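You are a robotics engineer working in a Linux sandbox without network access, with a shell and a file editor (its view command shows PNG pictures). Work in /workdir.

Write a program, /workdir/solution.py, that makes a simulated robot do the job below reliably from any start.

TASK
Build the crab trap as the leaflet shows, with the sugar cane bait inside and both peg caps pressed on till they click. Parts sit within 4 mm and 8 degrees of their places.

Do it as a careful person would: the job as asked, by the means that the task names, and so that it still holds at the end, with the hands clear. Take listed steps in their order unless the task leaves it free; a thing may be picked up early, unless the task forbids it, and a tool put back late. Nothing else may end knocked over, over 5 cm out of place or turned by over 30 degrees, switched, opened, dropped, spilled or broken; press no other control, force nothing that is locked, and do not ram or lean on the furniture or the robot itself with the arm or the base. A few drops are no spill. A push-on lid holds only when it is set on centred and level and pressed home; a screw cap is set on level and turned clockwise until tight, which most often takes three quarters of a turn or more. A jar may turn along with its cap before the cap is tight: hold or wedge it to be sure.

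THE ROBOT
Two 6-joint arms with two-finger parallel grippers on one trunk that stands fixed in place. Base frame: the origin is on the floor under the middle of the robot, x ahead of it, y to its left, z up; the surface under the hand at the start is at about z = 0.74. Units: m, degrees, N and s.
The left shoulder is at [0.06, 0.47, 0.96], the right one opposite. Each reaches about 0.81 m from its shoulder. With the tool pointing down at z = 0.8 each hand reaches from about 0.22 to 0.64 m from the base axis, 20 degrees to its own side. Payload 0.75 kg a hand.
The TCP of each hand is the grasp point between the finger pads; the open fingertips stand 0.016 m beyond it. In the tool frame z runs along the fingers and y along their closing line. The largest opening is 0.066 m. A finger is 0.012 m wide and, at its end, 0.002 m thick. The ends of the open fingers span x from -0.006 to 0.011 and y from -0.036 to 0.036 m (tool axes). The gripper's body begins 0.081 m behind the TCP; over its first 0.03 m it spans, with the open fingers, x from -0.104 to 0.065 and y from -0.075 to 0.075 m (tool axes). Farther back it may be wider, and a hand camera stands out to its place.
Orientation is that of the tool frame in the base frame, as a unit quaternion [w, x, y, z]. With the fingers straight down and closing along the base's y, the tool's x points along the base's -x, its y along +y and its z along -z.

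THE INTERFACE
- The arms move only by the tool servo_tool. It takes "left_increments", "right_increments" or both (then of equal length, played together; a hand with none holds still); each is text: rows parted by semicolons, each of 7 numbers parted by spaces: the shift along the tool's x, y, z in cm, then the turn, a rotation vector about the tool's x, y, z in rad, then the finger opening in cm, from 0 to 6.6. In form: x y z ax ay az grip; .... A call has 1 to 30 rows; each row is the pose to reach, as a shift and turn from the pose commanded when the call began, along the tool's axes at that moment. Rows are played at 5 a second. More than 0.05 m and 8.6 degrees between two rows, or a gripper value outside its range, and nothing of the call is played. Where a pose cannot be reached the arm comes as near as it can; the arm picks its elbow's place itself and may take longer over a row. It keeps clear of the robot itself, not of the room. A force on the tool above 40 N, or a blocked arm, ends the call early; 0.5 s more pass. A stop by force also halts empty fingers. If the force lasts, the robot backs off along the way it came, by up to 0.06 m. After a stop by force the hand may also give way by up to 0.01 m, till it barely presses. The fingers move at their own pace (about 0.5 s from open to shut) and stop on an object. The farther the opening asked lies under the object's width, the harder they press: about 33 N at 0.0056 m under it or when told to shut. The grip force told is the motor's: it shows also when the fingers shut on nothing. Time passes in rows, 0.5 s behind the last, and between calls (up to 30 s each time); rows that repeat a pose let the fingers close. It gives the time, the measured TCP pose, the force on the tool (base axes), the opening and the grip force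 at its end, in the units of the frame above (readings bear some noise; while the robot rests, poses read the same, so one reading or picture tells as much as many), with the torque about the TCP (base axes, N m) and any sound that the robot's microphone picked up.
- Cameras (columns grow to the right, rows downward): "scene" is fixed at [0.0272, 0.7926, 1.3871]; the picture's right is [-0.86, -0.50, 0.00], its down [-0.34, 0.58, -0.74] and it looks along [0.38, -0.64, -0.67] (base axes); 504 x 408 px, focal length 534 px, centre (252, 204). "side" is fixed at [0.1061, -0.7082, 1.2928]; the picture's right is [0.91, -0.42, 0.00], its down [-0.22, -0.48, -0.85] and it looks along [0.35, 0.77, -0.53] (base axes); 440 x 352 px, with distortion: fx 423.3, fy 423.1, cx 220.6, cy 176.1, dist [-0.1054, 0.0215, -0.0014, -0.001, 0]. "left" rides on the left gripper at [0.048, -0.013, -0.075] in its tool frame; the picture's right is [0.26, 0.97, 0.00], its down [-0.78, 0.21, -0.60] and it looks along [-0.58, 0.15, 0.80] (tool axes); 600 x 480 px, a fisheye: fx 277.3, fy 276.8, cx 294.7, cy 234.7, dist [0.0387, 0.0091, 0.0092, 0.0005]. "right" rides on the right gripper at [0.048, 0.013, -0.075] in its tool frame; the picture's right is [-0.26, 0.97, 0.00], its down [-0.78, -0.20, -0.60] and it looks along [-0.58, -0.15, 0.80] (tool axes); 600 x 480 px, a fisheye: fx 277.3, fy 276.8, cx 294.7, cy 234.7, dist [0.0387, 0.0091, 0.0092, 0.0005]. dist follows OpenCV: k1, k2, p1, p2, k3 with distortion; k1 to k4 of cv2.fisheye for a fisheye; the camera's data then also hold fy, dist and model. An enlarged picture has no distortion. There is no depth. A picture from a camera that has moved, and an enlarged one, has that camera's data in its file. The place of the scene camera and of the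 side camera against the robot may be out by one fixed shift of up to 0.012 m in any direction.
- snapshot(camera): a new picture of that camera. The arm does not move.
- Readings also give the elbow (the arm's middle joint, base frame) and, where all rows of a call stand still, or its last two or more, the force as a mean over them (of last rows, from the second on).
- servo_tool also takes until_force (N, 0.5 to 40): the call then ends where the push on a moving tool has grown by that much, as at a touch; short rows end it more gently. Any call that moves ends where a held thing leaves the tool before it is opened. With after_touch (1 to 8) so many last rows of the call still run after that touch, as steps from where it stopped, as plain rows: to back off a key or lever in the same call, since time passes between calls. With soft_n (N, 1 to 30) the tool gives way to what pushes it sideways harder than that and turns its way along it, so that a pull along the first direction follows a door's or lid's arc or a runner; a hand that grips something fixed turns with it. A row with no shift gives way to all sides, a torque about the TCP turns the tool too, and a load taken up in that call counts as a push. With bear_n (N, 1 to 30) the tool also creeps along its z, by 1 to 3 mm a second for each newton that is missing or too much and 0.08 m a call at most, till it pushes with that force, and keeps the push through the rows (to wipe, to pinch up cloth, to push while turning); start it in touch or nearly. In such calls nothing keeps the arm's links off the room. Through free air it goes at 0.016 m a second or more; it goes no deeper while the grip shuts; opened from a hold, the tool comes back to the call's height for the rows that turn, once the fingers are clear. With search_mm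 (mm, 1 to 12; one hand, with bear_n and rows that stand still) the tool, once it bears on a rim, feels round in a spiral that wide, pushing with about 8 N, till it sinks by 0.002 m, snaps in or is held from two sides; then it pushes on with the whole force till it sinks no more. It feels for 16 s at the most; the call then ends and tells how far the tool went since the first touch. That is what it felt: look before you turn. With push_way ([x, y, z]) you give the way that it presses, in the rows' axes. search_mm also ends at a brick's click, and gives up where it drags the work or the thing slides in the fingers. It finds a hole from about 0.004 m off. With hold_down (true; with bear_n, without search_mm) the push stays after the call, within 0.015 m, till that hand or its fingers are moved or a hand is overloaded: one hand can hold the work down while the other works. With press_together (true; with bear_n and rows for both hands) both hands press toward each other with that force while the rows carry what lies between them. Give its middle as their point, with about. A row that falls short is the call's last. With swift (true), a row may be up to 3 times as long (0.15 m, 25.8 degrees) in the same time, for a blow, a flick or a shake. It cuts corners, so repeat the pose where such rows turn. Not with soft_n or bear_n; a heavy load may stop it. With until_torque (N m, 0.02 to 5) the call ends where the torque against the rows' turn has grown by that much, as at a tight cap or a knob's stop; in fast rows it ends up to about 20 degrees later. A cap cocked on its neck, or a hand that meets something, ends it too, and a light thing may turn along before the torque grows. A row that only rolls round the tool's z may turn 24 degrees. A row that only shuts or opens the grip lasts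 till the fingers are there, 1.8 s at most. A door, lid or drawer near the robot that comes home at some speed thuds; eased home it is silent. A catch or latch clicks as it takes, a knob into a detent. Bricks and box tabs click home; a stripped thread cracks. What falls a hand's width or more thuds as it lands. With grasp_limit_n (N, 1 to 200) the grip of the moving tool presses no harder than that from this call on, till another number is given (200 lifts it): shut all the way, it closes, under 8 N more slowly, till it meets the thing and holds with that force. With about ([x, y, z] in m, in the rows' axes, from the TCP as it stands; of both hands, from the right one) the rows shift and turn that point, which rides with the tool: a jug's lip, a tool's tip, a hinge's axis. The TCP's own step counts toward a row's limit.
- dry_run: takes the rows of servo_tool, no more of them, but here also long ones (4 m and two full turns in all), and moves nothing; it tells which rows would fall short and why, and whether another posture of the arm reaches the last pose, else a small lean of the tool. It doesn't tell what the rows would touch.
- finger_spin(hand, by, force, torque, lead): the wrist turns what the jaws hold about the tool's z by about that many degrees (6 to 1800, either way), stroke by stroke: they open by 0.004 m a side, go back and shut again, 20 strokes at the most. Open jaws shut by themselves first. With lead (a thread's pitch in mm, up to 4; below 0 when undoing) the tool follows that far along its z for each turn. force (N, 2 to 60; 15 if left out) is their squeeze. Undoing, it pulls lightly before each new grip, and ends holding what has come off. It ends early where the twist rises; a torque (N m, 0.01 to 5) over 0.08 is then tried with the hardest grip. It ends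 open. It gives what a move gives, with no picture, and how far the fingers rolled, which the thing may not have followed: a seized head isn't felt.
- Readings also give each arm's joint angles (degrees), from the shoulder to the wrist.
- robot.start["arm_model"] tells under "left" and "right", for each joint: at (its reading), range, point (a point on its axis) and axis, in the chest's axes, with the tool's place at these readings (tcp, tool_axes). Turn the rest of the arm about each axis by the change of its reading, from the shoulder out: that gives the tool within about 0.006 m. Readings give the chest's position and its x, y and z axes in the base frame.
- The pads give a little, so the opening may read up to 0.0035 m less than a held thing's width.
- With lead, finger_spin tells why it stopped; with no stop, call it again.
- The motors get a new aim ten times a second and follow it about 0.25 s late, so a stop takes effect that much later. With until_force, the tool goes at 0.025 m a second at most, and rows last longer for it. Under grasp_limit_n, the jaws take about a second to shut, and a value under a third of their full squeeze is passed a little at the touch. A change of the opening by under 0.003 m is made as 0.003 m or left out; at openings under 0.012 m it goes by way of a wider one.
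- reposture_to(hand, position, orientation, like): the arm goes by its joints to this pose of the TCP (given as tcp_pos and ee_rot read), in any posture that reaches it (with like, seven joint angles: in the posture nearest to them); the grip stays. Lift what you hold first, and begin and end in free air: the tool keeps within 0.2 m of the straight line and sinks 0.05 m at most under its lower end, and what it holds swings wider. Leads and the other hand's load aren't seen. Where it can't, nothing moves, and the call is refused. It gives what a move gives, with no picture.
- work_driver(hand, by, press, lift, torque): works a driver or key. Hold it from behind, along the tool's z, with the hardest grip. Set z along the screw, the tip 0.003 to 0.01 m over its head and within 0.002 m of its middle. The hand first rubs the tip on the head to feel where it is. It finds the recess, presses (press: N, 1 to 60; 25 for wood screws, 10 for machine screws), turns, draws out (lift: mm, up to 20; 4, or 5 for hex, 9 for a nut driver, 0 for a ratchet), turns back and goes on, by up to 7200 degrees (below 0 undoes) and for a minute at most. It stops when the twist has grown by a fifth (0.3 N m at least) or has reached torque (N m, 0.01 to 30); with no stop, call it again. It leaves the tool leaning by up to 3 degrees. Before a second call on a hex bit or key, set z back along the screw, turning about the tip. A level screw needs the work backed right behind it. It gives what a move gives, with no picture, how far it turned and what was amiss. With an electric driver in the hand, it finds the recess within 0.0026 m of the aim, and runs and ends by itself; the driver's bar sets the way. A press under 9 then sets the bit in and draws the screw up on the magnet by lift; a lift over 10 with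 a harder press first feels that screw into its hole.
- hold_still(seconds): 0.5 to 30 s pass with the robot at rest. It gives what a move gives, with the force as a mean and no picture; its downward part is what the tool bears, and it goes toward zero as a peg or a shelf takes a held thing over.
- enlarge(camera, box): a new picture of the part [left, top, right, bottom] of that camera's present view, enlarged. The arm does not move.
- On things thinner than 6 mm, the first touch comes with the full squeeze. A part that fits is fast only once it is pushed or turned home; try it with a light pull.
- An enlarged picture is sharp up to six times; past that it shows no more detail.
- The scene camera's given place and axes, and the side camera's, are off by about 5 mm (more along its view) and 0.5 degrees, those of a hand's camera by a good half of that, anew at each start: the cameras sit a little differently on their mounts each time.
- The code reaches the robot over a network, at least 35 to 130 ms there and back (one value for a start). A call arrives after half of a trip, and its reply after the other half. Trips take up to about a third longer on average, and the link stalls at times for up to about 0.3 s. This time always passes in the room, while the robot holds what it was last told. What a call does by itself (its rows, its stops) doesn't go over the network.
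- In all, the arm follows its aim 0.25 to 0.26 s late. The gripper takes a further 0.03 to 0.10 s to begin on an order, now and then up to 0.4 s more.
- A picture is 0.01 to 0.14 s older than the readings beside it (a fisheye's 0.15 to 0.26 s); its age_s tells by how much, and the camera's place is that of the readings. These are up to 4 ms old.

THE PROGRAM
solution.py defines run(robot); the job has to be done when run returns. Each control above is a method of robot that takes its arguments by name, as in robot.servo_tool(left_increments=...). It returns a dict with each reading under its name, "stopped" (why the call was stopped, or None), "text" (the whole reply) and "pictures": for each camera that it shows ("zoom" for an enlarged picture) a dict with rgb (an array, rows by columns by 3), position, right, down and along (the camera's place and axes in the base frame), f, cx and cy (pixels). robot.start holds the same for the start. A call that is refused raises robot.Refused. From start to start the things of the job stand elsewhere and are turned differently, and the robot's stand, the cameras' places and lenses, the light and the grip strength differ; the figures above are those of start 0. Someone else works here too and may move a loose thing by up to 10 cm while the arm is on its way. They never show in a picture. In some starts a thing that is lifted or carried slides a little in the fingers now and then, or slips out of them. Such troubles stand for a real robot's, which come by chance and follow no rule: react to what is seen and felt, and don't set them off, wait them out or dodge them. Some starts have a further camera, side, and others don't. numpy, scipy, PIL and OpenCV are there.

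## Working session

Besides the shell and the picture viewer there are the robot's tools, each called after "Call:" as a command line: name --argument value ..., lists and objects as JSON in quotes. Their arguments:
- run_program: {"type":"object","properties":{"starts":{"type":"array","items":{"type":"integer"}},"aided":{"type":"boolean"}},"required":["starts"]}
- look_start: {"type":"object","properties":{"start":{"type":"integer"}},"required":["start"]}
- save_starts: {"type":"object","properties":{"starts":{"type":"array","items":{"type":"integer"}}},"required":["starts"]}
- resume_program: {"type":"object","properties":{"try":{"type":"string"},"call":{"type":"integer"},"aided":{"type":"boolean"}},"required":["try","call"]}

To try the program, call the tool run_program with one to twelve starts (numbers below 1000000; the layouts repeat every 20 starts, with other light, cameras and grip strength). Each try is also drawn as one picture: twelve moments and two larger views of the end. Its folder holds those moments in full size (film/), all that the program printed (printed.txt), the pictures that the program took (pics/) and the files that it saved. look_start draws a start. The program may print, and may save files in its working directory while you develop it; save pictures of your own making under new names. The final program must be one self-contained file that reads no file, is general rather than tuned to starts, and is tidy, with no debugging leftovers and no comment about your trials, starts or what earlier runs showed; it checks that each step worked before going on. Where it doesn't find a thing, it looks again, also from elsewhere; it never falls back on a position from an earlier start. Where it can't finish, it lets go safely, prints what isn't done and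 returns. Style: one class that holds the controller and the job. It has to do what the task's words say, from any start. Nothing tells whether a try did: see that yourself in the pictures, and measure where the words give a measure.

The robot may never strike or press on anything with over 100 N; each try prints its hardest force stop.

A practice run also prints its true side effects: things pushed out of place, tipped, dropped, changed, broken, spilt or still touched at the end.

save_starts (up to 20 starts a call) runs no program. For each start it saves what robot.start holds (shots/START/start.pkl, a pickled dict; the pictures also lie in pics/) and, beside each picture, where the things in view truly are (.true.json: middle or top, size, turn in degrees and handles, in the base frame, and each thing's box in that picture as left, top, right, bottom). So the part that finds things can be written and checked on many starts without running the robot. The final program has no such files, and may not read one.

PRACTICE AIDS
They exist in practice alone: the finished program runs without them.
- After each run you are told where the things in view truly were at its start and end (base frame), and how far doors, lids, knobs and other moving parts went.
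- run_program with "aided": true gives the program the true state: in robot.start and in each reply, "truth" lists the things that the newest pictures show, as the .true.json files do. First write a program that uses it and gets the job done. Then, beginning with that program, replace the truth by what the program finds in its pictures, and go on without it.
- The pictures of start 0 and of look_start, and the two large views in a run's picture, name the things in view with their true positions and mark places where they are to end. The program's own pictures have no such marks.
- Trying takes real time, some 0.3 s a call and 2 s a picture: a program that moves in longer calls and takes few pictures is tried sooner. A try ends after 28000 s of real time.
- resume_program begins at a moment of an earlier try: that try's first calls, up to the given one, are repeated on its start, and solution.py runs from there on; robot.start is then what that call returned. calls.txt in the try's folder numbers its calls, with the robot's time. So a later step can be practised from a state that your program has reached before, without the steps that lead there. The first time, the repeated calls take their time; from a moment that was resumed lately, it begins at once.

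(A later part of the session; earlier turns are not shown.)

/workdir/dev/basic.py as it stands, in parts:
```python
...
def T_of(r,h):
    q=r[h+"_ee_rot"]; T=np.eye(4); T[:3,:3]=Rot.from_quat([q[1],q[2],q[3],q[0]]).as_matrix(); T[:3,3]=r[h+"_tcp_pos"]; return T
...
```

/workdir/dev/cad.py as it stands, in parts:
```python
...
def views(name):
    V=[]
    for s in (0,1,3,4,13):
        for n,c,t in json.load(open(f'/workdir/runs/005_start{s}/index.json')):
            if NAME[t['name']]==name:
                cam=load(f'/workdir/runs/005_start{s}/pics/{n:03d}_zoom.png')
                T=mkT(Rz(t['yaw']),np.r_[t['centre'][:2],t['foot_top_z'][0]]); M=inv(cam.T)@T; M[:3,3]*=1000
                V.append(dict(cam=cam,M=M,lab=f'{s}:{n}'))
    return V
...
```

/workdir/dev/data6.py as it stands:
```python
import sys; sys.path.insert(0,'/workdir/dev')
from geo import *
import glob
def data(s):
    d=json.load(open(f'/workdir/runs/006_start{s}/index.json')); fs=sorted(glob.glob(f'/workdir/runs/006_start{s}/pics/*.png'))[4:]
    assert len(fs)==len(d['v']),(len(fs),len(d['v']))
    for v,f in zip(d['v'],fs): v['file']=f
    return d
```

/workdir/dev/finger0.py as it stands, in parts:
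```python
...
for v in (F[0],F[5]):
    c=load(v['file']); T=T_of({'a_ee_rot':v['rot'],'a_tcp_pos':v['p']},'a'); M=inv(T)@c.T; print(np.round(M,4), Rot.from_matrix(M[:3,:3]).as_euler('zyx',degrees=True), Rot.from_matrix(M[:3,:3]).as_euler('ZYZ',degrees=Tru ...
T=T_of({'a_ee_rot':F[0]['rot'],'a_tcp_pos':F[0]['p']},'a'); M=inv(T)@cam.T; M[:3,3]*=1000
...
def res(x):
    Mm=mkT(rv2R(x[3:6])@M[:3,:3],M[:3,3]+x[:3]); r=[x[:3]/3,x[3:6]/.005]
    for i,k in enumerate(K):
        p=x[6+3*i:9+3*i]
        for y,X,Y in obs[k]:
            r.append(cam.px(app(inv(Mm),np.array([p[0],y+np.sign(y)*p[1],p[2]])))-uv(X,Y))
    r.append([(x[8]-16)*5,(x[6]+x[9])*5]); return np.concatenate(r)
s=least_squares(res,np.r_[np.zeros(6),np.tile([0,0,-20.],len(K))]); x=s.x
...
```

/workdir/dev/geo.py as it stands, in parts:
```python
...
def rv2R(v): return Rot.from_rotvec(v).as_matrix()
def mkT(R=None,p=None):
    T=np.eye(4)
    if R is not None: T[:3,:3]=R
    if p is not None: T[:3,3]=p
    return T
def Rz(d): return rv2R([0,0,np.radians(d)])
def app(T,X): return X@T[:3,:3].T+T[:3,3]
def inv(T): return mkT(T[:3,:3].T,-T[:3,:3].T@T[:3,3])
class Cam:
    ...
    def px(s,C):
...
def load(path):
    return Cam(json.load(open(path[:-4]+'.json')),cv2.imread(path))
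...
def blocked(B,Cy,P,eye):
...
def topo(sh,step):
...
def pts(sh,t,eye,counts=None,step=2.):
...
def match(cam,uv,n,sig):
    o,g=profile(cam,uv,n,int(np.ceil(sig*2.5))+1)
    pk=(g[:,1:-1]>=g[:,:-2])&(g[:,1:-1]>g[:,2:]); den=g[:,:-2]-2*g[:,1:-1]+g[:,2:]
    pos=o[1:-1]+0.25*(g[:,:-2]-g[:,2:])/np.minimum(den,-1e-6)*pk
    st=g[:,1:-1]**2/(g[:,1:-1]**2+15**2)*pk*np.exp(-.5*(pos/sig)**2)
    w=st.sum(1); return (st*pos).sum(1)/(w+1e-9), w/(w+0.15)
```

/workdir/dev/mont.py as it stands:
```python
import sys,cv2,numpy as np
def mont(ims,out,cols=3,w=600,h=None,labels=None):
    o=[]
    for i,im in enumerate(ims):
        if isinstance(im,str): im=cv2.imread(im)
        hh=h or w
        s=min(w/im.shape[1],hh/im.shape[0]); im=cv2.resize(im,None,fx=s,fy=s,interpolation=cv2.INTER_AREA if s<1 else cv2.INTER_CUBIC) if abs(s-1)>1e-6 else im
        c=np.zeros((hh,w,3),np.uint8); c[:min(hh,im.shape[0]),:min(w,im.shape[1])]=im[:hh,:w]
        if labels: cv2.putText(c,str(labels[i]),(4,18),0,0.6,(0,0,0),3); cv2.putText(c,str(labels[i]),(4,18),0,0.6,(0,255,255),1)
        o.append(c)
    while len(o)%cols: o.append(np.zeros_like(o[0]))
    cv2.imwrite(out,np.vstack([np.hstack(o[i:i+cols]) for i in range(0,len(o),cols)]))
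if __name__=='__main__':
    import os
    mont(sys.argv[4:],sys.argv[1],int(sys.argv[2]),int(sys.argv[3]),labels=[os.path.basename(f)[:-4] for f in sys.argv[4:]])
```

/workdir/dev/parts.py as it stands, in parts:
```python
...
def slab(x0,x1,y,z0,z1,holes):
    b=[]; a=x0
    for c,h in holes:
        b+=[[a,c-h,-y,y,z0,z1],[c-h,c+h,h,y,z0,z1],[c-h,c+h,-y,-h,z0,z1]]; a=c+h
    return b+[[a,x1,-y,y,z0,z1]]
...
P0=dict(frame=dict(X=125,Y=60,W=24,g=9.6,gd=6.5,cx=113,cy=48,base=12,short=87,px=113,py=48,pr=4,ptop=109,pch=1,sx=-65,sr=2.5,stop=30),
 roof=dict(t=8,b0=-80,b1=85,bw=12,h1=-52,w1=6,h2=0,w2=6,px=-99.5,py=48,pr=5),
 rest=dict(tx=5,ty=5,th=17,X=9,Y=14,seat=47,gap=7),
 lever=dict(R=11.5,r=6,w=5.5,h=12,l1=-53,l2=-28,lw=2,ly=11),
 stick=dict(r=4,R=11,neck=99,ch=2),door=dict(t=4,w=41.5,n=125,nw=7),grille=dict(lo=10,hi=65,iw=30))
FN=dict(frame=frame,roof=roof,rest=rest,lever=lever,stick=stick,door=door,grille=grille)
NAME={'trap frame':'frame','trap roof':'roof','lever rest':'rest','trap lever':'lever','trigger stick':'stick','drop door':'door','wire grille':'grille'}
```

```bash
cd /workdir; sed -i 's/r.append(\[(x\[8\]-16)\*5,(x\[6\]+x\[9\])\*5\])/r.append([(x[8]-16)*.3])/' dev/finger0.py; python3 dev/finger0.py | tail -23 | head -11
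python3 - <<'E'
import sys,pickle; sys.path.insert(0,'/workdir/dev')
from data6 import *
from basic import T_of
from mont import mont
ims=[]
for s in range(20):
    st=pickle.load(open(f'shots/{s}/start.pkl','rb'))
    for h in('left','right'):
        p=st['pictures'][h]; c=Cam(p,p['rgb'][...,::-1].copy()); M=inv(T_of(st,h))@c.T
        if s<6: print(s,h,np.round(M[:3,3]*1000,1),np.round(Rot.from_matrix(M[:3,:3]).as_euler('ZYZ',degrees=True),1),p['f'],p['cx'],p['cy'],p['dist'],p['rgb'].shape, st['arm_model'][h]['point'][1])
        if h=='left': ims.append(c.bgr)
print(set(str(pickle.load(open(f'shots/{s}/start.pkl','rb'))['arm_model']['left']['point'][1]) for s in range(20)))
mont(ims,'pics/m.png',5,400,320)
E
```

```text
[ 0.     1.518  0.054 -0.003  0.    -0.005] 4.722950291489099
tip+ [13.1  0.3 15.9]
tip- [ 4.3 -0.3 14.8]
apex [ 6.4  2.2 -1.9]
h- [-12.4   7.1 -55.4]
h+ [ 14.8   6.4 -43.2]
conc [ 24.1   6.2 -38.8]
b- [-13.1   7.4 -59.3]
b+ [ 23.5   8.4 -58.9]
ob+ [ 24.3  26.  -59.5]
oconc [ 24.8  19.2 -35.2]
0 left [ 48.7 -12.9 -74.2] [165.   36.6 -89.9] 277.3 294.7 234.7 [0.0387 0.0091 0.0092 0.0005] (480, 600, 3) [0.06, 0.47, 0.0]
0 right [ 48.3  12.6 -74.3] [-165.3   36.6  -89.9] 277.3 294.7 234.7 [0.0387 0.0091 0.0092 0.0005] (480, 600, 3) [0.06, -0.47, 0.0]
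1 left [ 47.7 -12.7 -73.8] [165.3  36.5 -90.1] 277.3 294.7 234.7 [0.0387 0.0091 0.0092 0.0005] (480, 600, 3) [0.06, 0.47, 0.0]
1 right [ 48.2  13.  -74.8] [-164.9   36.5  -90.3] 277.3 294.7 234.7 [0.0387 0.0091 0.0092 0.0005] (480, 600, 3) [0.06, -0.47, 0.0]
2 left [ 48.4 -12.7 -73.9] [165.2  36.6 -90.2] 277.3 294.7 234.7 [0.0387 0.0091 0.0092 0.0005] (480, 600, 3) [0.06, 0.47, 0.0]
2 right [ 48.2  12.4 -74.3] [-165.1   36.8  -90. ] 277.3 294.7 234.7 [0.0387 0.0091 0.0092 0.0005] (480, 600, 3) [0.06, -0.47, 0.0]
3 left [ 47.5 -13.1 -74. ] [165.3  36.6 -90.2] 277.3 294.7 234.7 [0.0387 0.0091 0.0092 0.0005] (480, 600, 3) [0.06, 0.47, 0.0]
3 right [ 47.9  13.  -74.6] [-164.9   36.7  -90.3] 277.3 294.7 234.7 [0.0387 0.0091 0.0092 0.0005] (480, 600, 3) [0.06, -0.47, 0.0]
4 left [ 48.3 -12.4 -73.8] [165.2  36.6 -90. ] 277.3 294.7 234.7 [0.0387 0.0091 0.0092 0.0005] (480, 600, 3) [0.06, 0.47, 0.0]
4 right [ 48.4  12.7 -74.4] [-165.1   36.7  -89.9] 277.3 294.7 234.7 [0.0387 0.0091 0.0092 0.0005] (480, 600, 3) [0.06, -0.47, 0.0]
5 left [ 48.7 -12.9 -73.8] [165.1  36.7 -89.9] 277.3 294.7 234.7 [0.0387 0.0091 0.0092 0.0005] (480, 600, 3) [0.06, 0.47, 0.0]
5 right [ 48.3  12.7 -74.4] [-165.1   36.7  -89.9] 277.3 294.7 234.7 [0.0387 0.0091 0.0092 0.0005] (480, 600, 3) [0.06, -0.47, 0.0]
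{'[0.06, 0.47, 0.0]'}
```

View /workdir/pics/m.png

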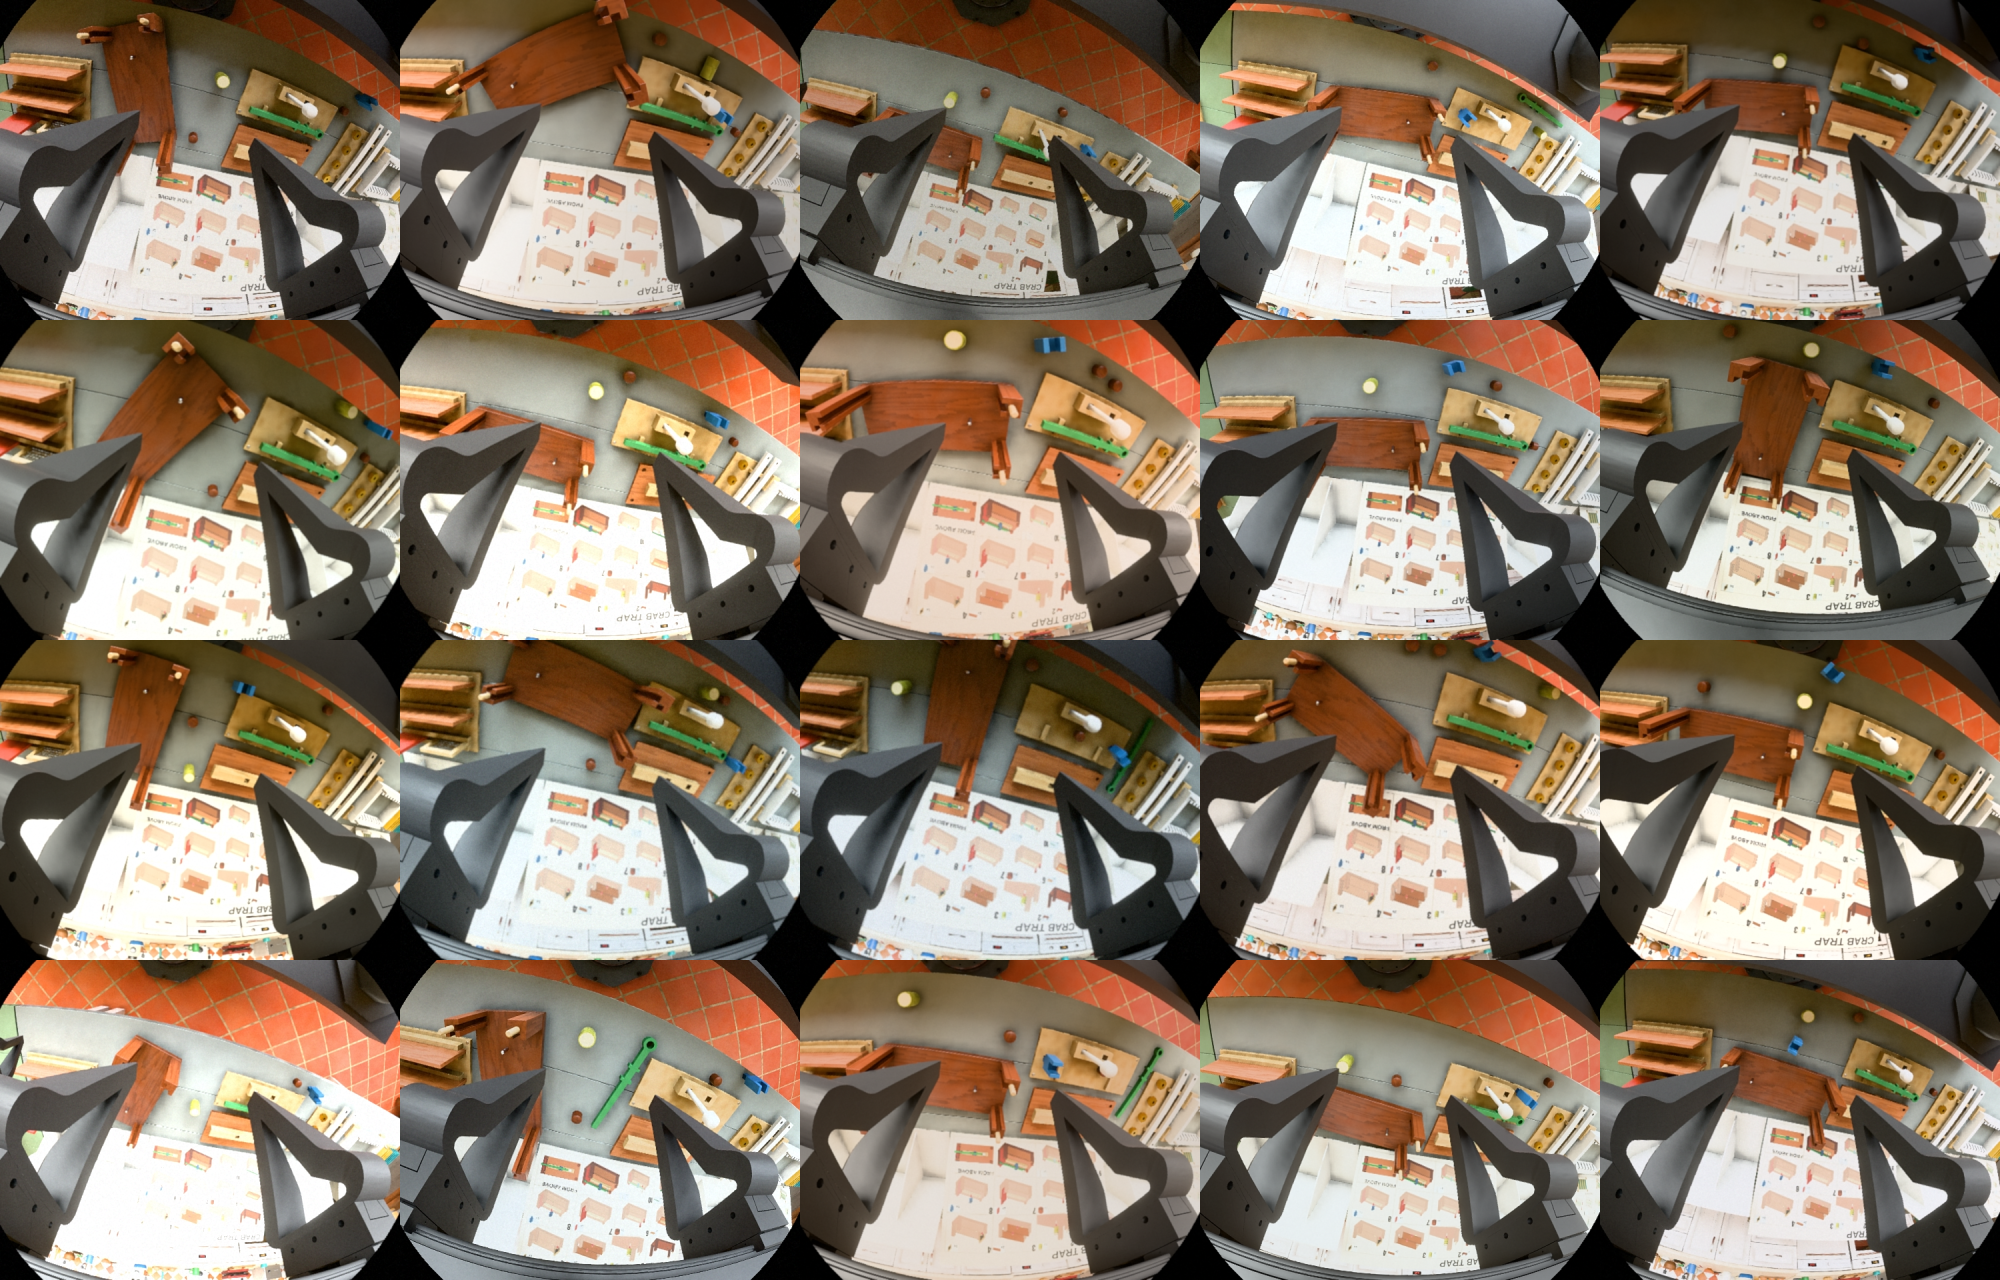

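```bash
cd /workdir; cat > dev/finger1.py <<'E'
import sys,pickle; sys.path.insert(0,'/workdir/dev')
from data6 import *
from basic import T_of
from mont import mont
from scipy.optimize import least_squares
np.set_printoptions(suppress=True,linewidth=160)
def nominal(h):
    s=1 if h=='left' else -1
    return mkT(Rot.from_euler('ZYZ',[s*165.1,36.7,-90],degrees=True).as_matrix(),[48.2,-s*12.8,-74.3])
G={}
for s in range(20):
    st=pickle.load(open(f'shots/{s}/start.pkl','rb'))
    for h in('left','right'):
        p=st['pictures'][h]; G[s,h]=[(Cam(p,p['rgb'][...,::-1].copy()),66.)]
for s in(0,4,13):
    for v in data(s)['v']:
        if v['kind']=='finger' and v['w']>0.005: G[s,v['h']].append((load(v['file']),v['w']*1000))
S=np.array([[13,.3,15.9,4.3,0,14.8],[4.3,0,14.8,-4,2.5,-12],[-4,2.5,-12,-15,7,-52],[6.4,2.2,-1.9,-12.4,7.1,-55.4],[6.4,2.2,-1.9,14.8,6.4,-43.2],[13,.3,15.9,23,5.8,-34],[13.1,2,15.9,24.8,19.2,-35.2],[-12.4,7.1,-55.4,16,7.5,-56]])
f=np.linspace(.1,.9,14)
def P_of(S,w):
    P=S[:,None,:3]+(S[:,None,3:]-S[:,None,:3])*f[None,:,None]; D=np.repeat((S[:,3:]-S[:,:3])[:,None],len(f),1); P=P.reshape(-1,3)+[0,w/2,0]; D=D.reshape(-1,3); D=D/np.linalg.norm(D,axis=1,keepdims=True)
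    return np.vstack([P,P*[1,-1,1]]),np.vstack([D,D*[1,-1,1]])
def Mof(h,x): M=nominal(h); return inv(mkT(rv2R(x[3:])@M[:3,:3],M[:3,3]+x[:3]))
def obs(cam,M,S,w):
    P,D=P_of(S,w); uv=cam.px(app(M,P)); d=cam.px(app(M,P+D*.3))-uv; return P,uv,np.c_[-d[:,1],d[:,0]]/np.linalg.norm(d,axis=1,keepdims=True)
X={}
for k,L in G.items():
    cam,w=L[0]; gx=cv2.Sobel(cam.im,cv2.CV_32F,1,0).mean(2)/4; gy=cv2.Sobel(cam.im,cv2.CV_32F,0,1).mean(2)/4
    m=np.hypot(gx,gy); gx=cv2.GaussianBlur(gx/(m+30),(0,0),1.5); gy=cv2.GaussianBlur(gy/(m+30),(0,0),1.5)
    best=(0,)
    for dx in np.arange(-4,14,1.):
      for dy in np.arange(-7,8,1.):
        for dz in np.arange(-12,12,1.5):
            x=np.array([dx,dy,dz,0,0,0]); M=Mof(k[1],x) if dz==-12 else M
            if dz>-12: M=M.copy(); M[:3,3]-=M[:3,2]*1.5
            _,uv,n=obs(cam,M,S,w); q=np.clip(uv.round().astype(int),0,[599,479]); sc=np.abs(gx[q[:,1],q[:,0]]*n[:,0]+gy[q[:,1],q[:,0]]*n[:,1]).mean()
            if sc>best[0]: best=(sc,x)
    X[k]=best[1]
m=np.mean(list(X.values()),0)
for k in X: X[k]-=m
S[:,[0,3]]-=m[0]; S[:,[2,5]]-=m[2]
pri=np.array([3,3,4,.005,.005,.005]); S0=S.copy()
for sig in(4,4,3,3,2,2,2,1.5,1.5,1,1,1,1):
    nf=S.size; H=np.eye(nf)/4; g=(S0-S).ravel()/4; st={}
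    for k,L in G.items():
        A=np.zeros((6+nf,6+nf)); b=np.zeros(6+nf); x=X[k]; M=Mof(k[1],x)
        for cam,w in L:
            P,uv,n=obs(cam,M,S,w); r,W=match(cam,uv,n,sig); J=[]
            for i in range(6):
                e=np.zeros(6); e[i]=.05 if i<3 else 5e-4; J.append(((cam.px(app(Mof(k[1],x+e),P))-uv)*n).sum(1)/e[i])
            for i in range(nf):
                S2=S.copy(); S2.flat[i]+=.05; J.append(((cam.px(app(M,P_of(S2,w)[0]))-uv)*n).sum(1)/.05)
            J=np.array(J).T; W=W*.3/max(sig,1.5)**2; A+=J.T@(J*W[:,None]); b+=J.T@(W*r)
        A[:6,:6]+=np.diag(1/pri**2); b[:6]-=x/pri**2; Ai=np.linalg.inv(A[:6,:6]); st[k]=(Ai,A[:6,6:],b[:6]); H+=A[6:,6:]-A[6:,:6]@Ai@A[:6,6:]; g+=b[6:]-A[6:,:6]@Ai@b[:6]
    d=np.linalg.solve(H,g); S+=d.reshape(S.shape)
    for k,s in st.items(): X[k]=X[k]+s[0]@(s[2]-s[1]@d)
print(S.round(2)); A=np.array(list(X.values())); A[:,3:]*=57.3; print(A.mean(0).round(2),A.std(0).round(2)); print(A[0::2].mean(0).round(2),A[1::2].mean(0).round(2)); print(A[:10].round(2))
pickle.dump((S,X),open('dev/finger.pkl','wb'))
ims=[]
for k,i in(((13,'left'),0),((13,'left'),3),((4,'right'),1),((4,'right'),4)):
    cam,w=G[k][i]; im=cv2.resize((255*(cam.bgr/255.)**.6).astype(np.uint8),None,fx=1.5,fy=1.5)
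    for u in obs(cam,Mof(k[1],X[k]),S,w)[1]: cv2.circle(im,tuple(((u*1.5+.25)*16).astype(int)),20,(255,255,0),-1,cv2.LINE_AA,4)
    ims.append(im[180:])
mont(ims,'pics/m.png',2,900,540)
E
time python3 dev/finger1.py
```

```text
[[  7.96  -0.01  16.12  -0.75  -0.09  15.99]
 [ -1.02  -0.13  16.09 -10.51   2.55 -10.26]
 [-10.52   2.55 -10.25 -24.44   6.42 -49.26]
 [  2.66   1.72  -1.22 -16.55   6.97 -54.53]
 [  2.34   1.63  -0.57  10.39   5.97 -41.93]
 [  8.7   -0.28  17.17  18.01   5.34 -32.85]
 [  8.47   1.71  17.06  18.6   22.9  -32.65]
 [-17.45   6.97 -55.74  10.96   7.47 -55.62]]
[ 0.21 -0.59 -0.01  0.    0.    0.03] [2.48 1.84 3.55 0.13 0.06 0.11]
[ 0.44 -0.66 -0.5   0.01  0.01  0.02] [-0.03 -0.53  0.49  0.   -0.01  0.03]
[[ 3.37 -0.66  0.37 -0.07  0.19  0.14]
 [-3.67 -1.6   7.74 -0.17  0.04 -0.07]
 [ 0.91 -0.12 -2.54 -0.01  0.02  0.  ]
 [ 0.26  0.01  0.05 -0.03 -0.08  0.12]
 [ 4.9  -2.51 -6.51  0.23 -0.02 -0.23]
 [ 2.32  0.33  0.67  0.08 -0.01 -0.04]
 [ 1.34 -1.56  0.15 -0.12  0.03  0.12]
 [-0.92 -0.87  1.8   0.07 -0.03 -0.09]
 [ 1.44  0.78 -1.42  0.19 -0.03  0.07]
 [ 1.01  3.4  -5.02  0.12  0.04 -0.09]]
real	0m28.517s
user	0m31.989s
sys	0m0.429s
```

View /workdir/pics/m.png

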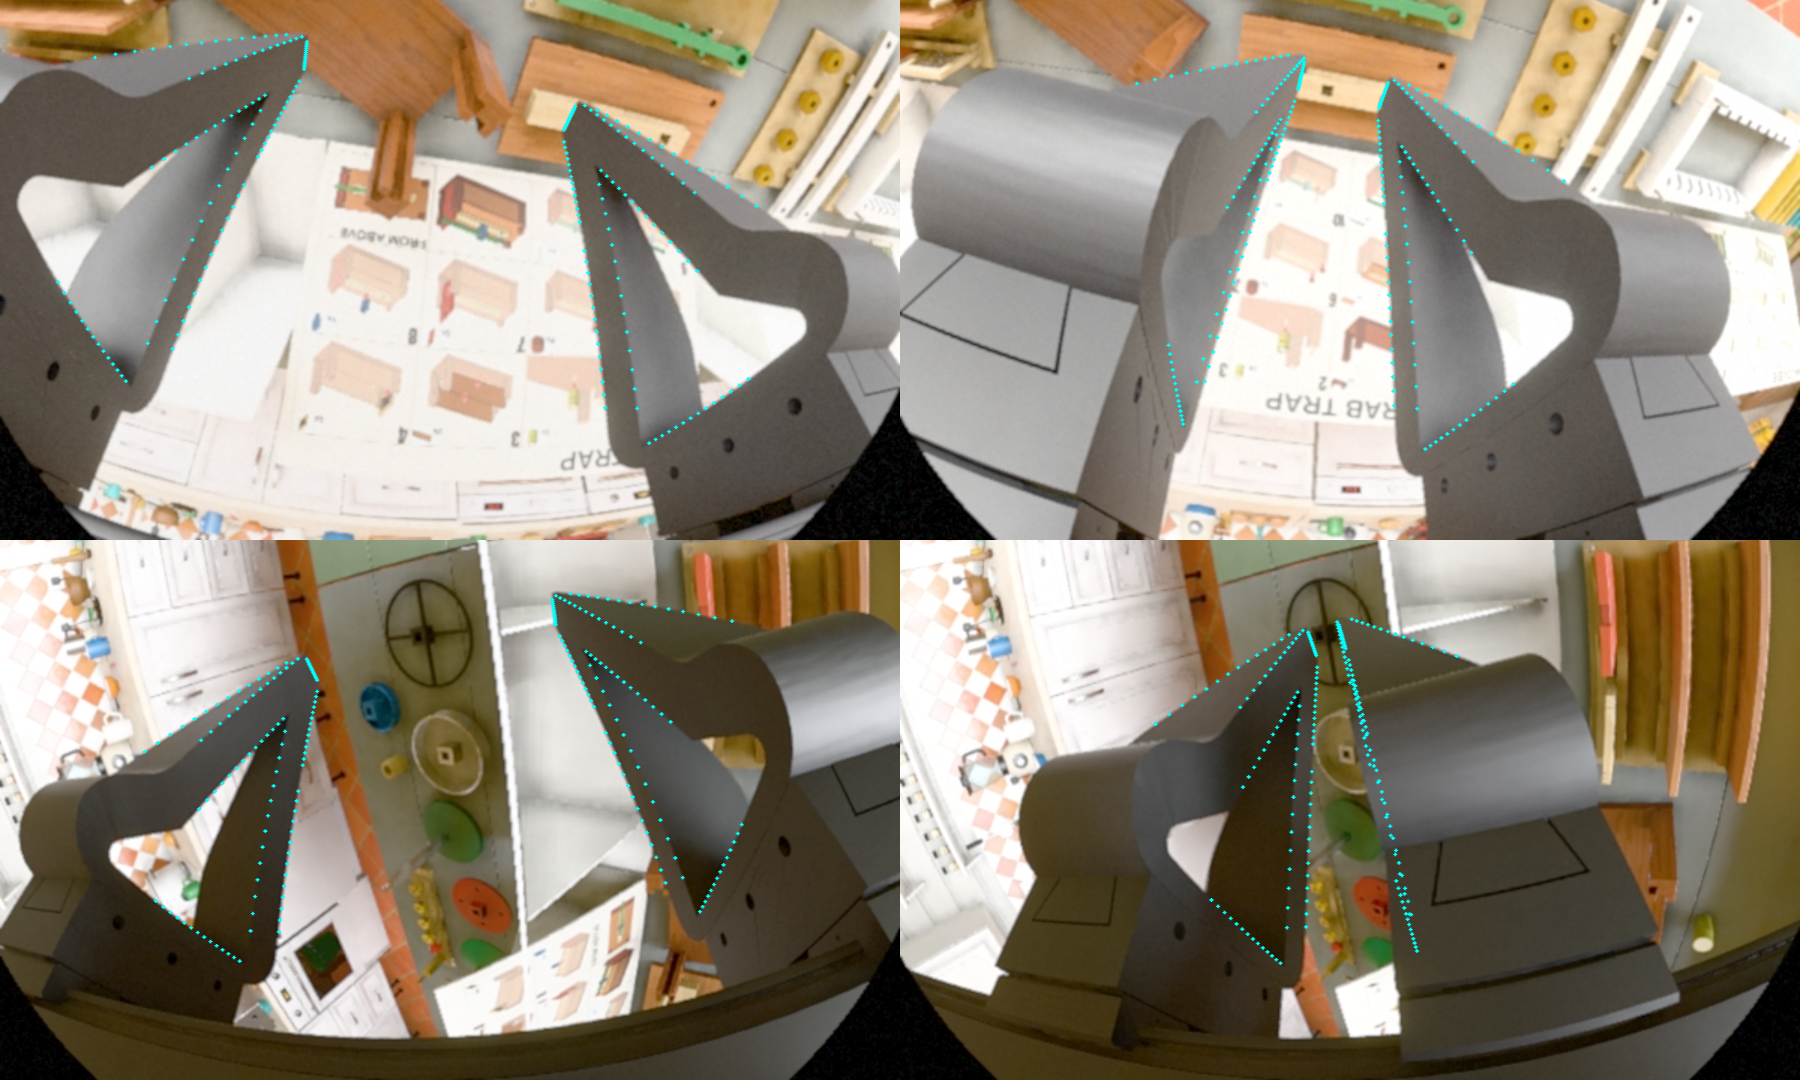

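```bash
cd /workdir; cat >> dev/parts.py <<'E'
P0['frame'].update(X=124.5,Y=59.5,W=24,g=9.5,gd=7.2,cx=112.5,cy=47.5,base=15.3,short=91,px=112.5,py=47.5,ptop=114,sx=-64.5,stop=35)
P0['roof'].update(t=10,b0=-76.5,b1=101,bw=14,h1=-50.5,w1=6.5,h2=13.5,w2=6,px=-99,py=47.5,pr=4.8)
P0['rest'].update(tx=5.5,ty=5.5,th=19.5,seat=45)
P0['lever'].update(r=6.3,w=6,l1=-44,l2=-15,lw=2.5,ly=11.5)
P0['door'].update(n=126,nw=7.2); P0['grille'].update(lo=12,hi=63,iw=30)
def board(p): return dict(box=[[-p['L'],p['L'],-p['t'],p['t'],0,75]])
def tray(p):
    b=[[p['x0'],p['x1'],p['y0'],p['y1'],0,8]]+slab(p['b0'],p['b1'],p['bw'],8,p['bh'],[(0,p['w1']),(p['h2'],p['w2'])])
    return dict(box=b+[[p[k]-p['sw'],p[k]+p['sw'],p['s0'],p['s1'],8,18] for k in('sa','sb')])
def rack(p):
    return dict(box=[[-p['L'],p['L'],p['y0'],p['y1'],0,8]]+[[-p['l'],p['l'],c+min(s*p['g'],s*p['o']),c+max(s*p['g'],s*p['o']),8,p['h']] for c in(-62,0,62) for s in(1,-1)])
def cap(p): return dict(box=[],cyl=[[0,0,p['R'],0,20-p['ch']]],ring=[[0,0,p['R'],0],[0,0,p['R'],20-p['ch']]])
def bait(p): return dict(box=[],cyl=[[0,0,p['R'],0,40]],ring=[[0,0,p['R'],0],[0,0,p['R'],40]])
FN.update(board=board,tray=tray,rack=rack,cap=cap,bait=bait); NAME.update({'side board':'board','peg cap':'cap','sugar cane bait':'bait'})
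P0.update(board=dict(L=106.5,t=4),cap=dict(R=10.5,ch=1),bait=dict(R=12.5))
E
cat > dev/world.py <<'E'
import sys,pickle; sys.path.insert(0,'/workdir/dev')
from data6 import *
from parts import *
from basic import T_of
from mont import mont
np.set_printoptions(suppress=True,linewidth=160)
S,MX=pickle.load(open('/workdir/dev/finger.pkl','rb'))
def nominal(h):
    s=1 if h=='left' else -1
    return mkT(Rot.from_euler('ZYZ',[s*165.1,36.7,-90],degrees=True).as_matrix(),[48.2,-s*12.8,-74.3])
def mount(s,h): M=nominal(h); x=MX[s,h]; return mkT(rv2R(x[3:])@M[:3,:3],M[:3,3]+x[:3])
PIECES=[[(8.5,0,16.5),(-1.2,0,16.5),(8.5,2,16.5),(-1,2,16),(18.5,5.5,-35),(19,24,-33),(-27,6.5,-55),(-20,24,-55)],
 [(x,y,z) for x,z in((18,-35),(24,-41),(26.5,-45),(27.3,-49),(26,-54),(20,-59),(-26,-58)) for y in(6.5,26)],
 [(x,y,z) for x in(-20,20) for y in(7.5,26.5) for z in(-55,-76)]]
def fmask(cam,M,w,grow=3):
    m=np.zeros((cam.h,cam.w),np.uint8); Mi=inv(M); t=np.linspace(0,1,8)[:,None,None]
    from scipy.spatial import ConvexHull
    for pc in PIECES:
        for s in(1,-1):
            V=app(Mi,(np.array(pc,float)+[0,w/2,0])*[1,s,1])
            if (V[:,2]<1).any():
                a,b=V[V[:,2]>=1],V[V[:,2]<1]; V=np.vstack([a]+[a+(q-a)*((a[:,2]-1)/(a[:,2]-q[2]))[:,None] for q in b])
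            H=V[ConvexHull(V[:,:2]/V[:,2:]).vertices]; H=H/np.linalg.norm(H,axis=1,keepdims=True); P=(H[None]*(1-t)+np.roll(H,-1,0)[None]*t).transpose(1,0,2).reshape(-1,3)
            cv2.fillPoly(m,[np.clip(cam.px(P),-3e4,3e4).round().astype(np.int32)],1)
    if cam.model=='fisheye':
        m[440:]=1; yy,xx=np.mgrid[:cam.h,:cam.w]; m[np.hypot(xx-cam.c[0],yy-cam.c[1])>315]=1
    return cv2.dilate(m,np.ones((2*grow+1,)*2,np.uint8))
def things(d,extra):
    W=[]
    for t in d['truth']:
        if t['name'] in NAME:
            T=mkT(Rz(t['yaw']),np.r_[t['centre'][:2],t['foot_top_z'][0]]*1000); W.append([NAME[t['name']],T])
    if extra:
        st=[T for n,T in W if n=='stick'][0]; W.append(['tray',mkT(Rz(-90),[st[0,3],st[1,3],740])]); W.append(['rack',mkT(Rz(-90),[st[0,3]+120,st[1,3]-512,740])])
    return W
def views(s,d):
    V=[]
    for v in d['v']:
        cam=load(v['file']); T=T_of({'a_ee_rot':v['rot'],'a_tcp_pos':v['p']},'a'); T[:3,3]*=1000; M=mount(s,v['h'])
        V.append(dict(v,cam=cam,tool=T,C=T@M,mount=M,mask=fmask(cam,M,v['w']*1000,3 if cam.model else 7)))
    return V
def visible(W,P,v,tp):
    cam=v['cam']; C=v['C']; out=[]; SH=[FN[n](P[n]) for n,T in W]; eyes=[app(inv(T),C[:3,3]) for n,T in W]
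    for i,(n,T) in enumerate(W):
        X,D=pts(SH[i],tp[n],eyes[i]); M=inv(C)@T; Xc=app(M,X); uv=cam.px(Xc)
        ok=(Xc[:,2]>20)&(uv>4).all(1)&(uv[:,0]<cam.w-5)&(uv[:,1]<cam.h-5); k=np.flatnonzero(ok); k=k[v['mask'][uv[k,1].astype(int),uv[k,0].astype(int)]==0]
        for j,(n2,T2) in enumerate(W):
            if len(k) and np.linalg.norm(T2[:3,3]-T[:3,3])<300: k=k[~blocked(np.array(SH[j]['box'],float).reshape(-1,6),np.array(SH[j].get('cyl',[]),float).reshape(-1,5),app(inv(T2)@T,X[k]),eyes[j])]
        dd=cam.px(app(M,X[k]+D[k]*.5))-uv[k]; L=np.linalg.norm(dd,axis=1,keepdims=True)+1e-9
        out.append(dict(k=k,X=X[k],uv=uv[k],n=np.c_[-dd[:,1],dd[:,0]]/L,eye=eyes[i]))
    return out
def edge_maps(cam,blur):
    gx=cv2.Sobel(cam.im,cv2.CV_32F,1,0)/4; gy=cv2.Sobel(cam.im,cv2.CV_32F,0,1)/4; mag=np.sqrt((gx**2+gy**2).sum(2)); E=[]
    for k in range(8):
        g=np.linalg.norm(gx*np.cos(k*np.pi/8)+gy*np.sin(k*np.pi/8),axis=2); g=((g/(mag+1e-3))**8*g/(g+20)).astype(np.float32); E.append(cv2.GaussianBlur(g,(0,0),blur)-cv2.GaussianBlur(g,(0,0),blur*5))
    return np.array(E)
def search(W,P,v,tp,span=7):
    O=visible(W,P,v,tp); cam=v['cam']; Xc=np.vstack([app(inv(v['C'])@T,o['X']) for o,(n,T) in zip(O,W)]); n=np.vstack([o['n'] for o in O])
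    if len(n)<30: return 0
    k=np.random.default_rng(0).permutation(len(n))[:400]; Xc=Xc[k]; n=n[k]; b=np.round(np.arctan2(n[:,1],n[:,0])/np.pi*8).astype(int)%8
    E=edge_maps(cam,2*cam.f[0]/277); g=np.radians(np.arange(-span,span+.1,.6)); H=np.array(np.meshgrid(g,g,g[::2])).reshape(3,-1).T
    uv=cam.px(np.einsum('hij,nj->hni',Rot.from_rotvec(H).as_matrix(),Xc)).round().astype(int); sc=E[b,np.clip(uv[...,1],0,cam.h-1),np.clip(uv[...,0],0,cam.w-1)].mean(1); i=sc.argmax()
    v['C']=v['C']@mkT(rv2R(-H[i])); return sc[i]
def fit(sets,P,free,sigs,movew=True):
    keys=[(n,k) for n in free for k in P[n]]; nf=len(keys); nw=[len(W) for W,V in sets]; N=nf+3*sum(nw)
    for sig in sigs:
        tp={n:topo(FN[n](P[n]),5.) for n in P}; H=np.diag(np.r_[np.full(nf,.3),np.tile([2,2,1e4],sum(nw))]*(1 if movew else 1e9)); g=np.zeros(N); st=[]; o0=nf
        for W,V in sets:
            for v in V:
                cam=v['cam']; O=visible(W,P,v,tp); A=np.zeros((6+N,6+N)); b=np.zeros(6+N); Ci=inv(v['C']); ws=[]; sg=sig*(1 if cam.model else 1.7)
                for i,(o,(n,T)) in enumerate(zip(O,W)):
                    if len(o['k'])<5: continue
                    r,w=match(cam,o['uv'],o['n'],sg); ws.append(w); Xc=app(Ci@T,o['X'])
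                    G=np.stack([((cam.px(Xc+e*.05)-o['uv'])*o['n']).sum(1)/.05 for e in np.eye(3)],1); Go=G@(Ci@T)[:3,:3]
                    J=[-G,-np.cross(Xc,G)]; idx=list(range(6))
                    if n in free:
                        for k in P[n]:
                            q=dict(P[n]); q[k]+=.01; J.append((Go*(pts(FN[n](q),tp[n],o['eye'])[0][o['k']]-o['X'])).sum(1,keepdims=True)/.01); idx.append(6+keys.index((n,k)))
                    J+=[Go[:,:2],np.cross(o['X'],Go)[:,2:]]; idx+=[6+o0+3*i+a for a in range(3)]
                    J=np.hstack(J); w=w*.3/max(sg,1.5)**2; A[np.ix_(idx,idx)]+=J.T@(J*w[:,None]); b[idx]+=J.T@(w*r)
                v['nq']=sum(len(w) for w in ws); v['qual']=np.concatenate(ws).mean() if ws else 0
                A[:6,:6]+=np.diag([.02]*3+[500]*3); Ai=np.linalg.inv(A[:6,:6]); st.append((v,Ai,A[:6,6:],b[:6])); v['cov']=Ai
                H+=A[6:,6:]-A[6:,:6]@Ai@A[:6,6:]; g+=b[6:]-A[6:,:6]@Ai@b[:6]
            o0+=3*len(W)
        d=np.linalg.solve(H,g)*1.3
        for (n,k),x in zip(keys,d): P[n][k]+=x
        o0=nf
        for W,V in sets:
            for w in W: w[1]=w[1]@mkT(rv2R([0,0,d[o0+2]]),[d[o0],d[o0+1],0]); o0+=3
        for v,Ai,B,b in st: x=Ai@(b*1.3-B@d); v['C']=v['C']@mkT(rv2R(x[3:]),x[:3])
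def draw(W,P,v,z=1):
    im=v['cam'].bgr.copy(); c,_=cv2.findContours(v['mask'],cv2.RETR_LIST,cv2.CHAIN_APPROX_SIMPLE); cv2.drawContours(im,c,-1,(255,0,255),1)
    for o in visible(W,P,v,{n:topo(FN[n](P[n]),5.) for n in P}):
        for u in o['uv']: cv2.circle(im,tuple((u*16).astype(int)),12,(255,255,0),-1,cv2.LINE_AA,4)
    return im
def ortho(v,z,x0,x1,y0,y1,k=3):
    X,Y=np.meshgrid(np.arange(x0,x1,1/k),np.arange(y0,y1,1/k),indexing='ij'); uv=v['cam'].px(app(inv(v['C']),np.stack([X,Y,0*X+z],-1))).astype(np.float32)
    im=cv2.remap(v['cam'].bgr,uv[...,0],uv[...,1],cv2.INTER_CUBIC)
    for x in range(x0,x1,20):
        cv2.putText(im,str(x),(0,(x-x0)*k+5),0,.45,(0,255,255),1)
        for y in range(y0,y1,20): cv2.circle(im,((y-y0)*k,(x-x0)*k),2,(255,255,0),-1)
    for y in range(y0,y1,20): cv2.putText(im,str(y),((y-y0)*k-12,22),0,.45,(0,255,255),1)
    return im
if __name__=='__main__':
    d=data(0); W=things(d,0); V=[v for v in views(0,d) if v['kind']!='zoom']; P={n:dict(p) for n,p in P0.items()}; tp={n:topo(FN[n](P[n]),5.) for n in P}
    V=[V[i] for i in(0,1,4,5,8,10,42,43,46,47,50,52)]
    for v in V: v['s']=search(W,P,v,tp)
    fit([(W,V)],P,[],(5,4,4,3,3,2,2,1.5,1,1),False)
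    for v in V: D=inv(v['tool'])@v['C']@inv(v['mount']); print(v['h'],round(v['s'],3),v['nq'],round(v['qual'],2),D[:3,3].round(1),np.degrees(Rot.from_matrix(D[:3,:3]).as_rotvec()).round(2))
    mont([draw(W,P,v) for v in V[::2]],'pics/m.png',3,600,480); pickle.dump((W,V),open('dev/tmp.pkl','wb'))
E
time python3 dev/world.py
```

```text
left 0.146 612 0.78 [-0.2  0.3 -0.9] [-0.49  1.19 -1.53]
left 0.144 1330 0.76 [ 0.5 -0.  -0.3] [ 0.82  0.06 -1.78]
left 0.162 1548 0.73 [-0.4 -1.8 -0.4] [-0.21 -1.09 -1.38]
left 0.159 1537 0.75 [ 1.  -1.3  0.8] [ 0.6  -1.08 -1.01]
left 0.141 1092 0.77 [-0.8  1.5  0.1] [-0.15  0.98 -1.93]
left 0.147 1101 0.77 [-1.   1.5 -0. ] [-0.15  1.04 -1.93]
right 0.098 580 0.7 [0.6 7.1 0.5] [-1.1  -1.35 -4.9 ]
right 0.12 539 0.68 [-4.7  2.7 -0.6] [-2.58  0.48 -4.32]
right 0.092 1920 0.75 [ 1.7 -4.   0.2] [ 0.33  1.94 -5.57]
right 0.116 717 0.75 [ 4.7 -5.6 -0.8] [ 0.7   2.22 -5.1 ]
right 0.088 376 0.69 [ 3.5  5.8 -4.1] [-1.64 -0.97 -5.44]
right 0.082 1502 0.74 [1.8 1.4 1.5] [-1.89 -0.02 -5.75]
real	0m8.445s
user	0m7.777s
sys	0m0.758s
```

View /workdir/pics/m.png

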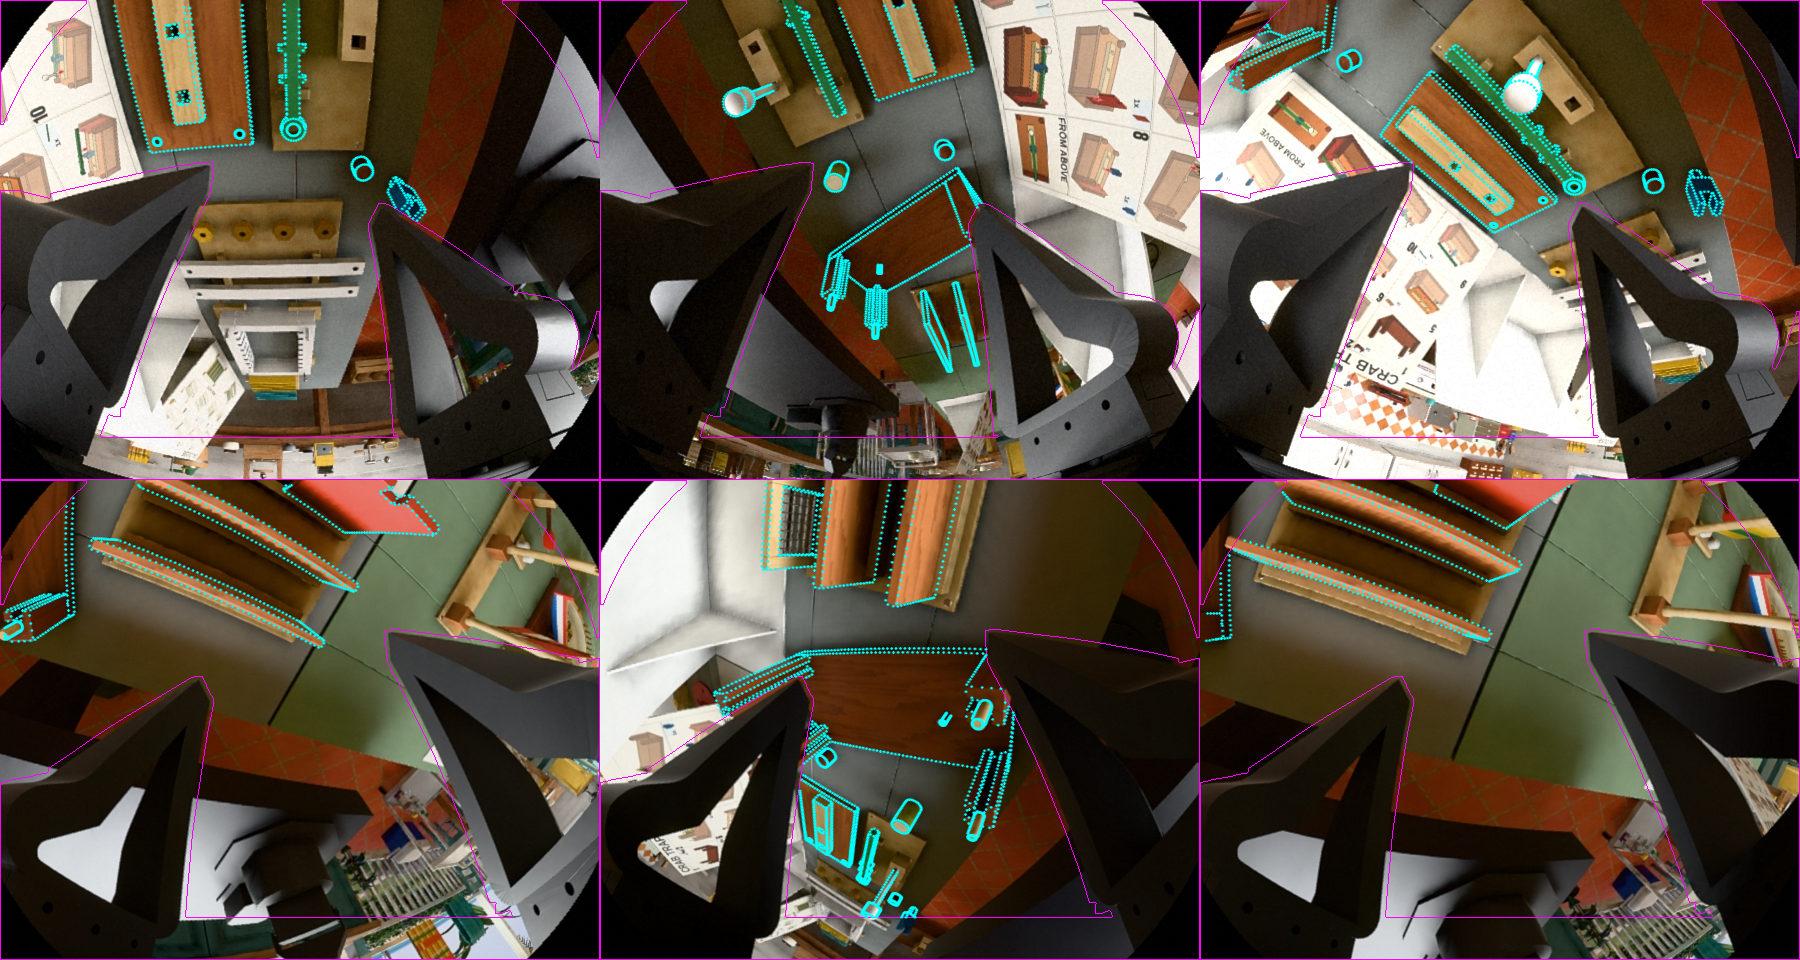

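```bash
cd /workdir; python3 - <<'E'
import sys; sys.path.insert(0,'/workdir/dev')
from world import *
d=data(0); W=things(d,0); A=views(0,d); P={n:dict(p) for n,p in P0.items()}; tp={n:topo(FN[n](P[n]),5.) for n in P}
V=[v for v in A if v['file'][-12:] in('023_zoom.png','175_zoom.png')]
for v in V: search(W,P,v,tp)
fit([(W,V)],P,[],(5,4,4,3,3,2,2,1.5,1,1),False)
mont([ortho(V[0],748,280,420,200,460),ortho(V[0],772,280,420,200,460),ortho(V[1],748,350,560,-360,-100),ortho(V[1],766,350,560,-360,-100)],'pics/m.png',2,780,630)
E
```

```text
(no output)
```

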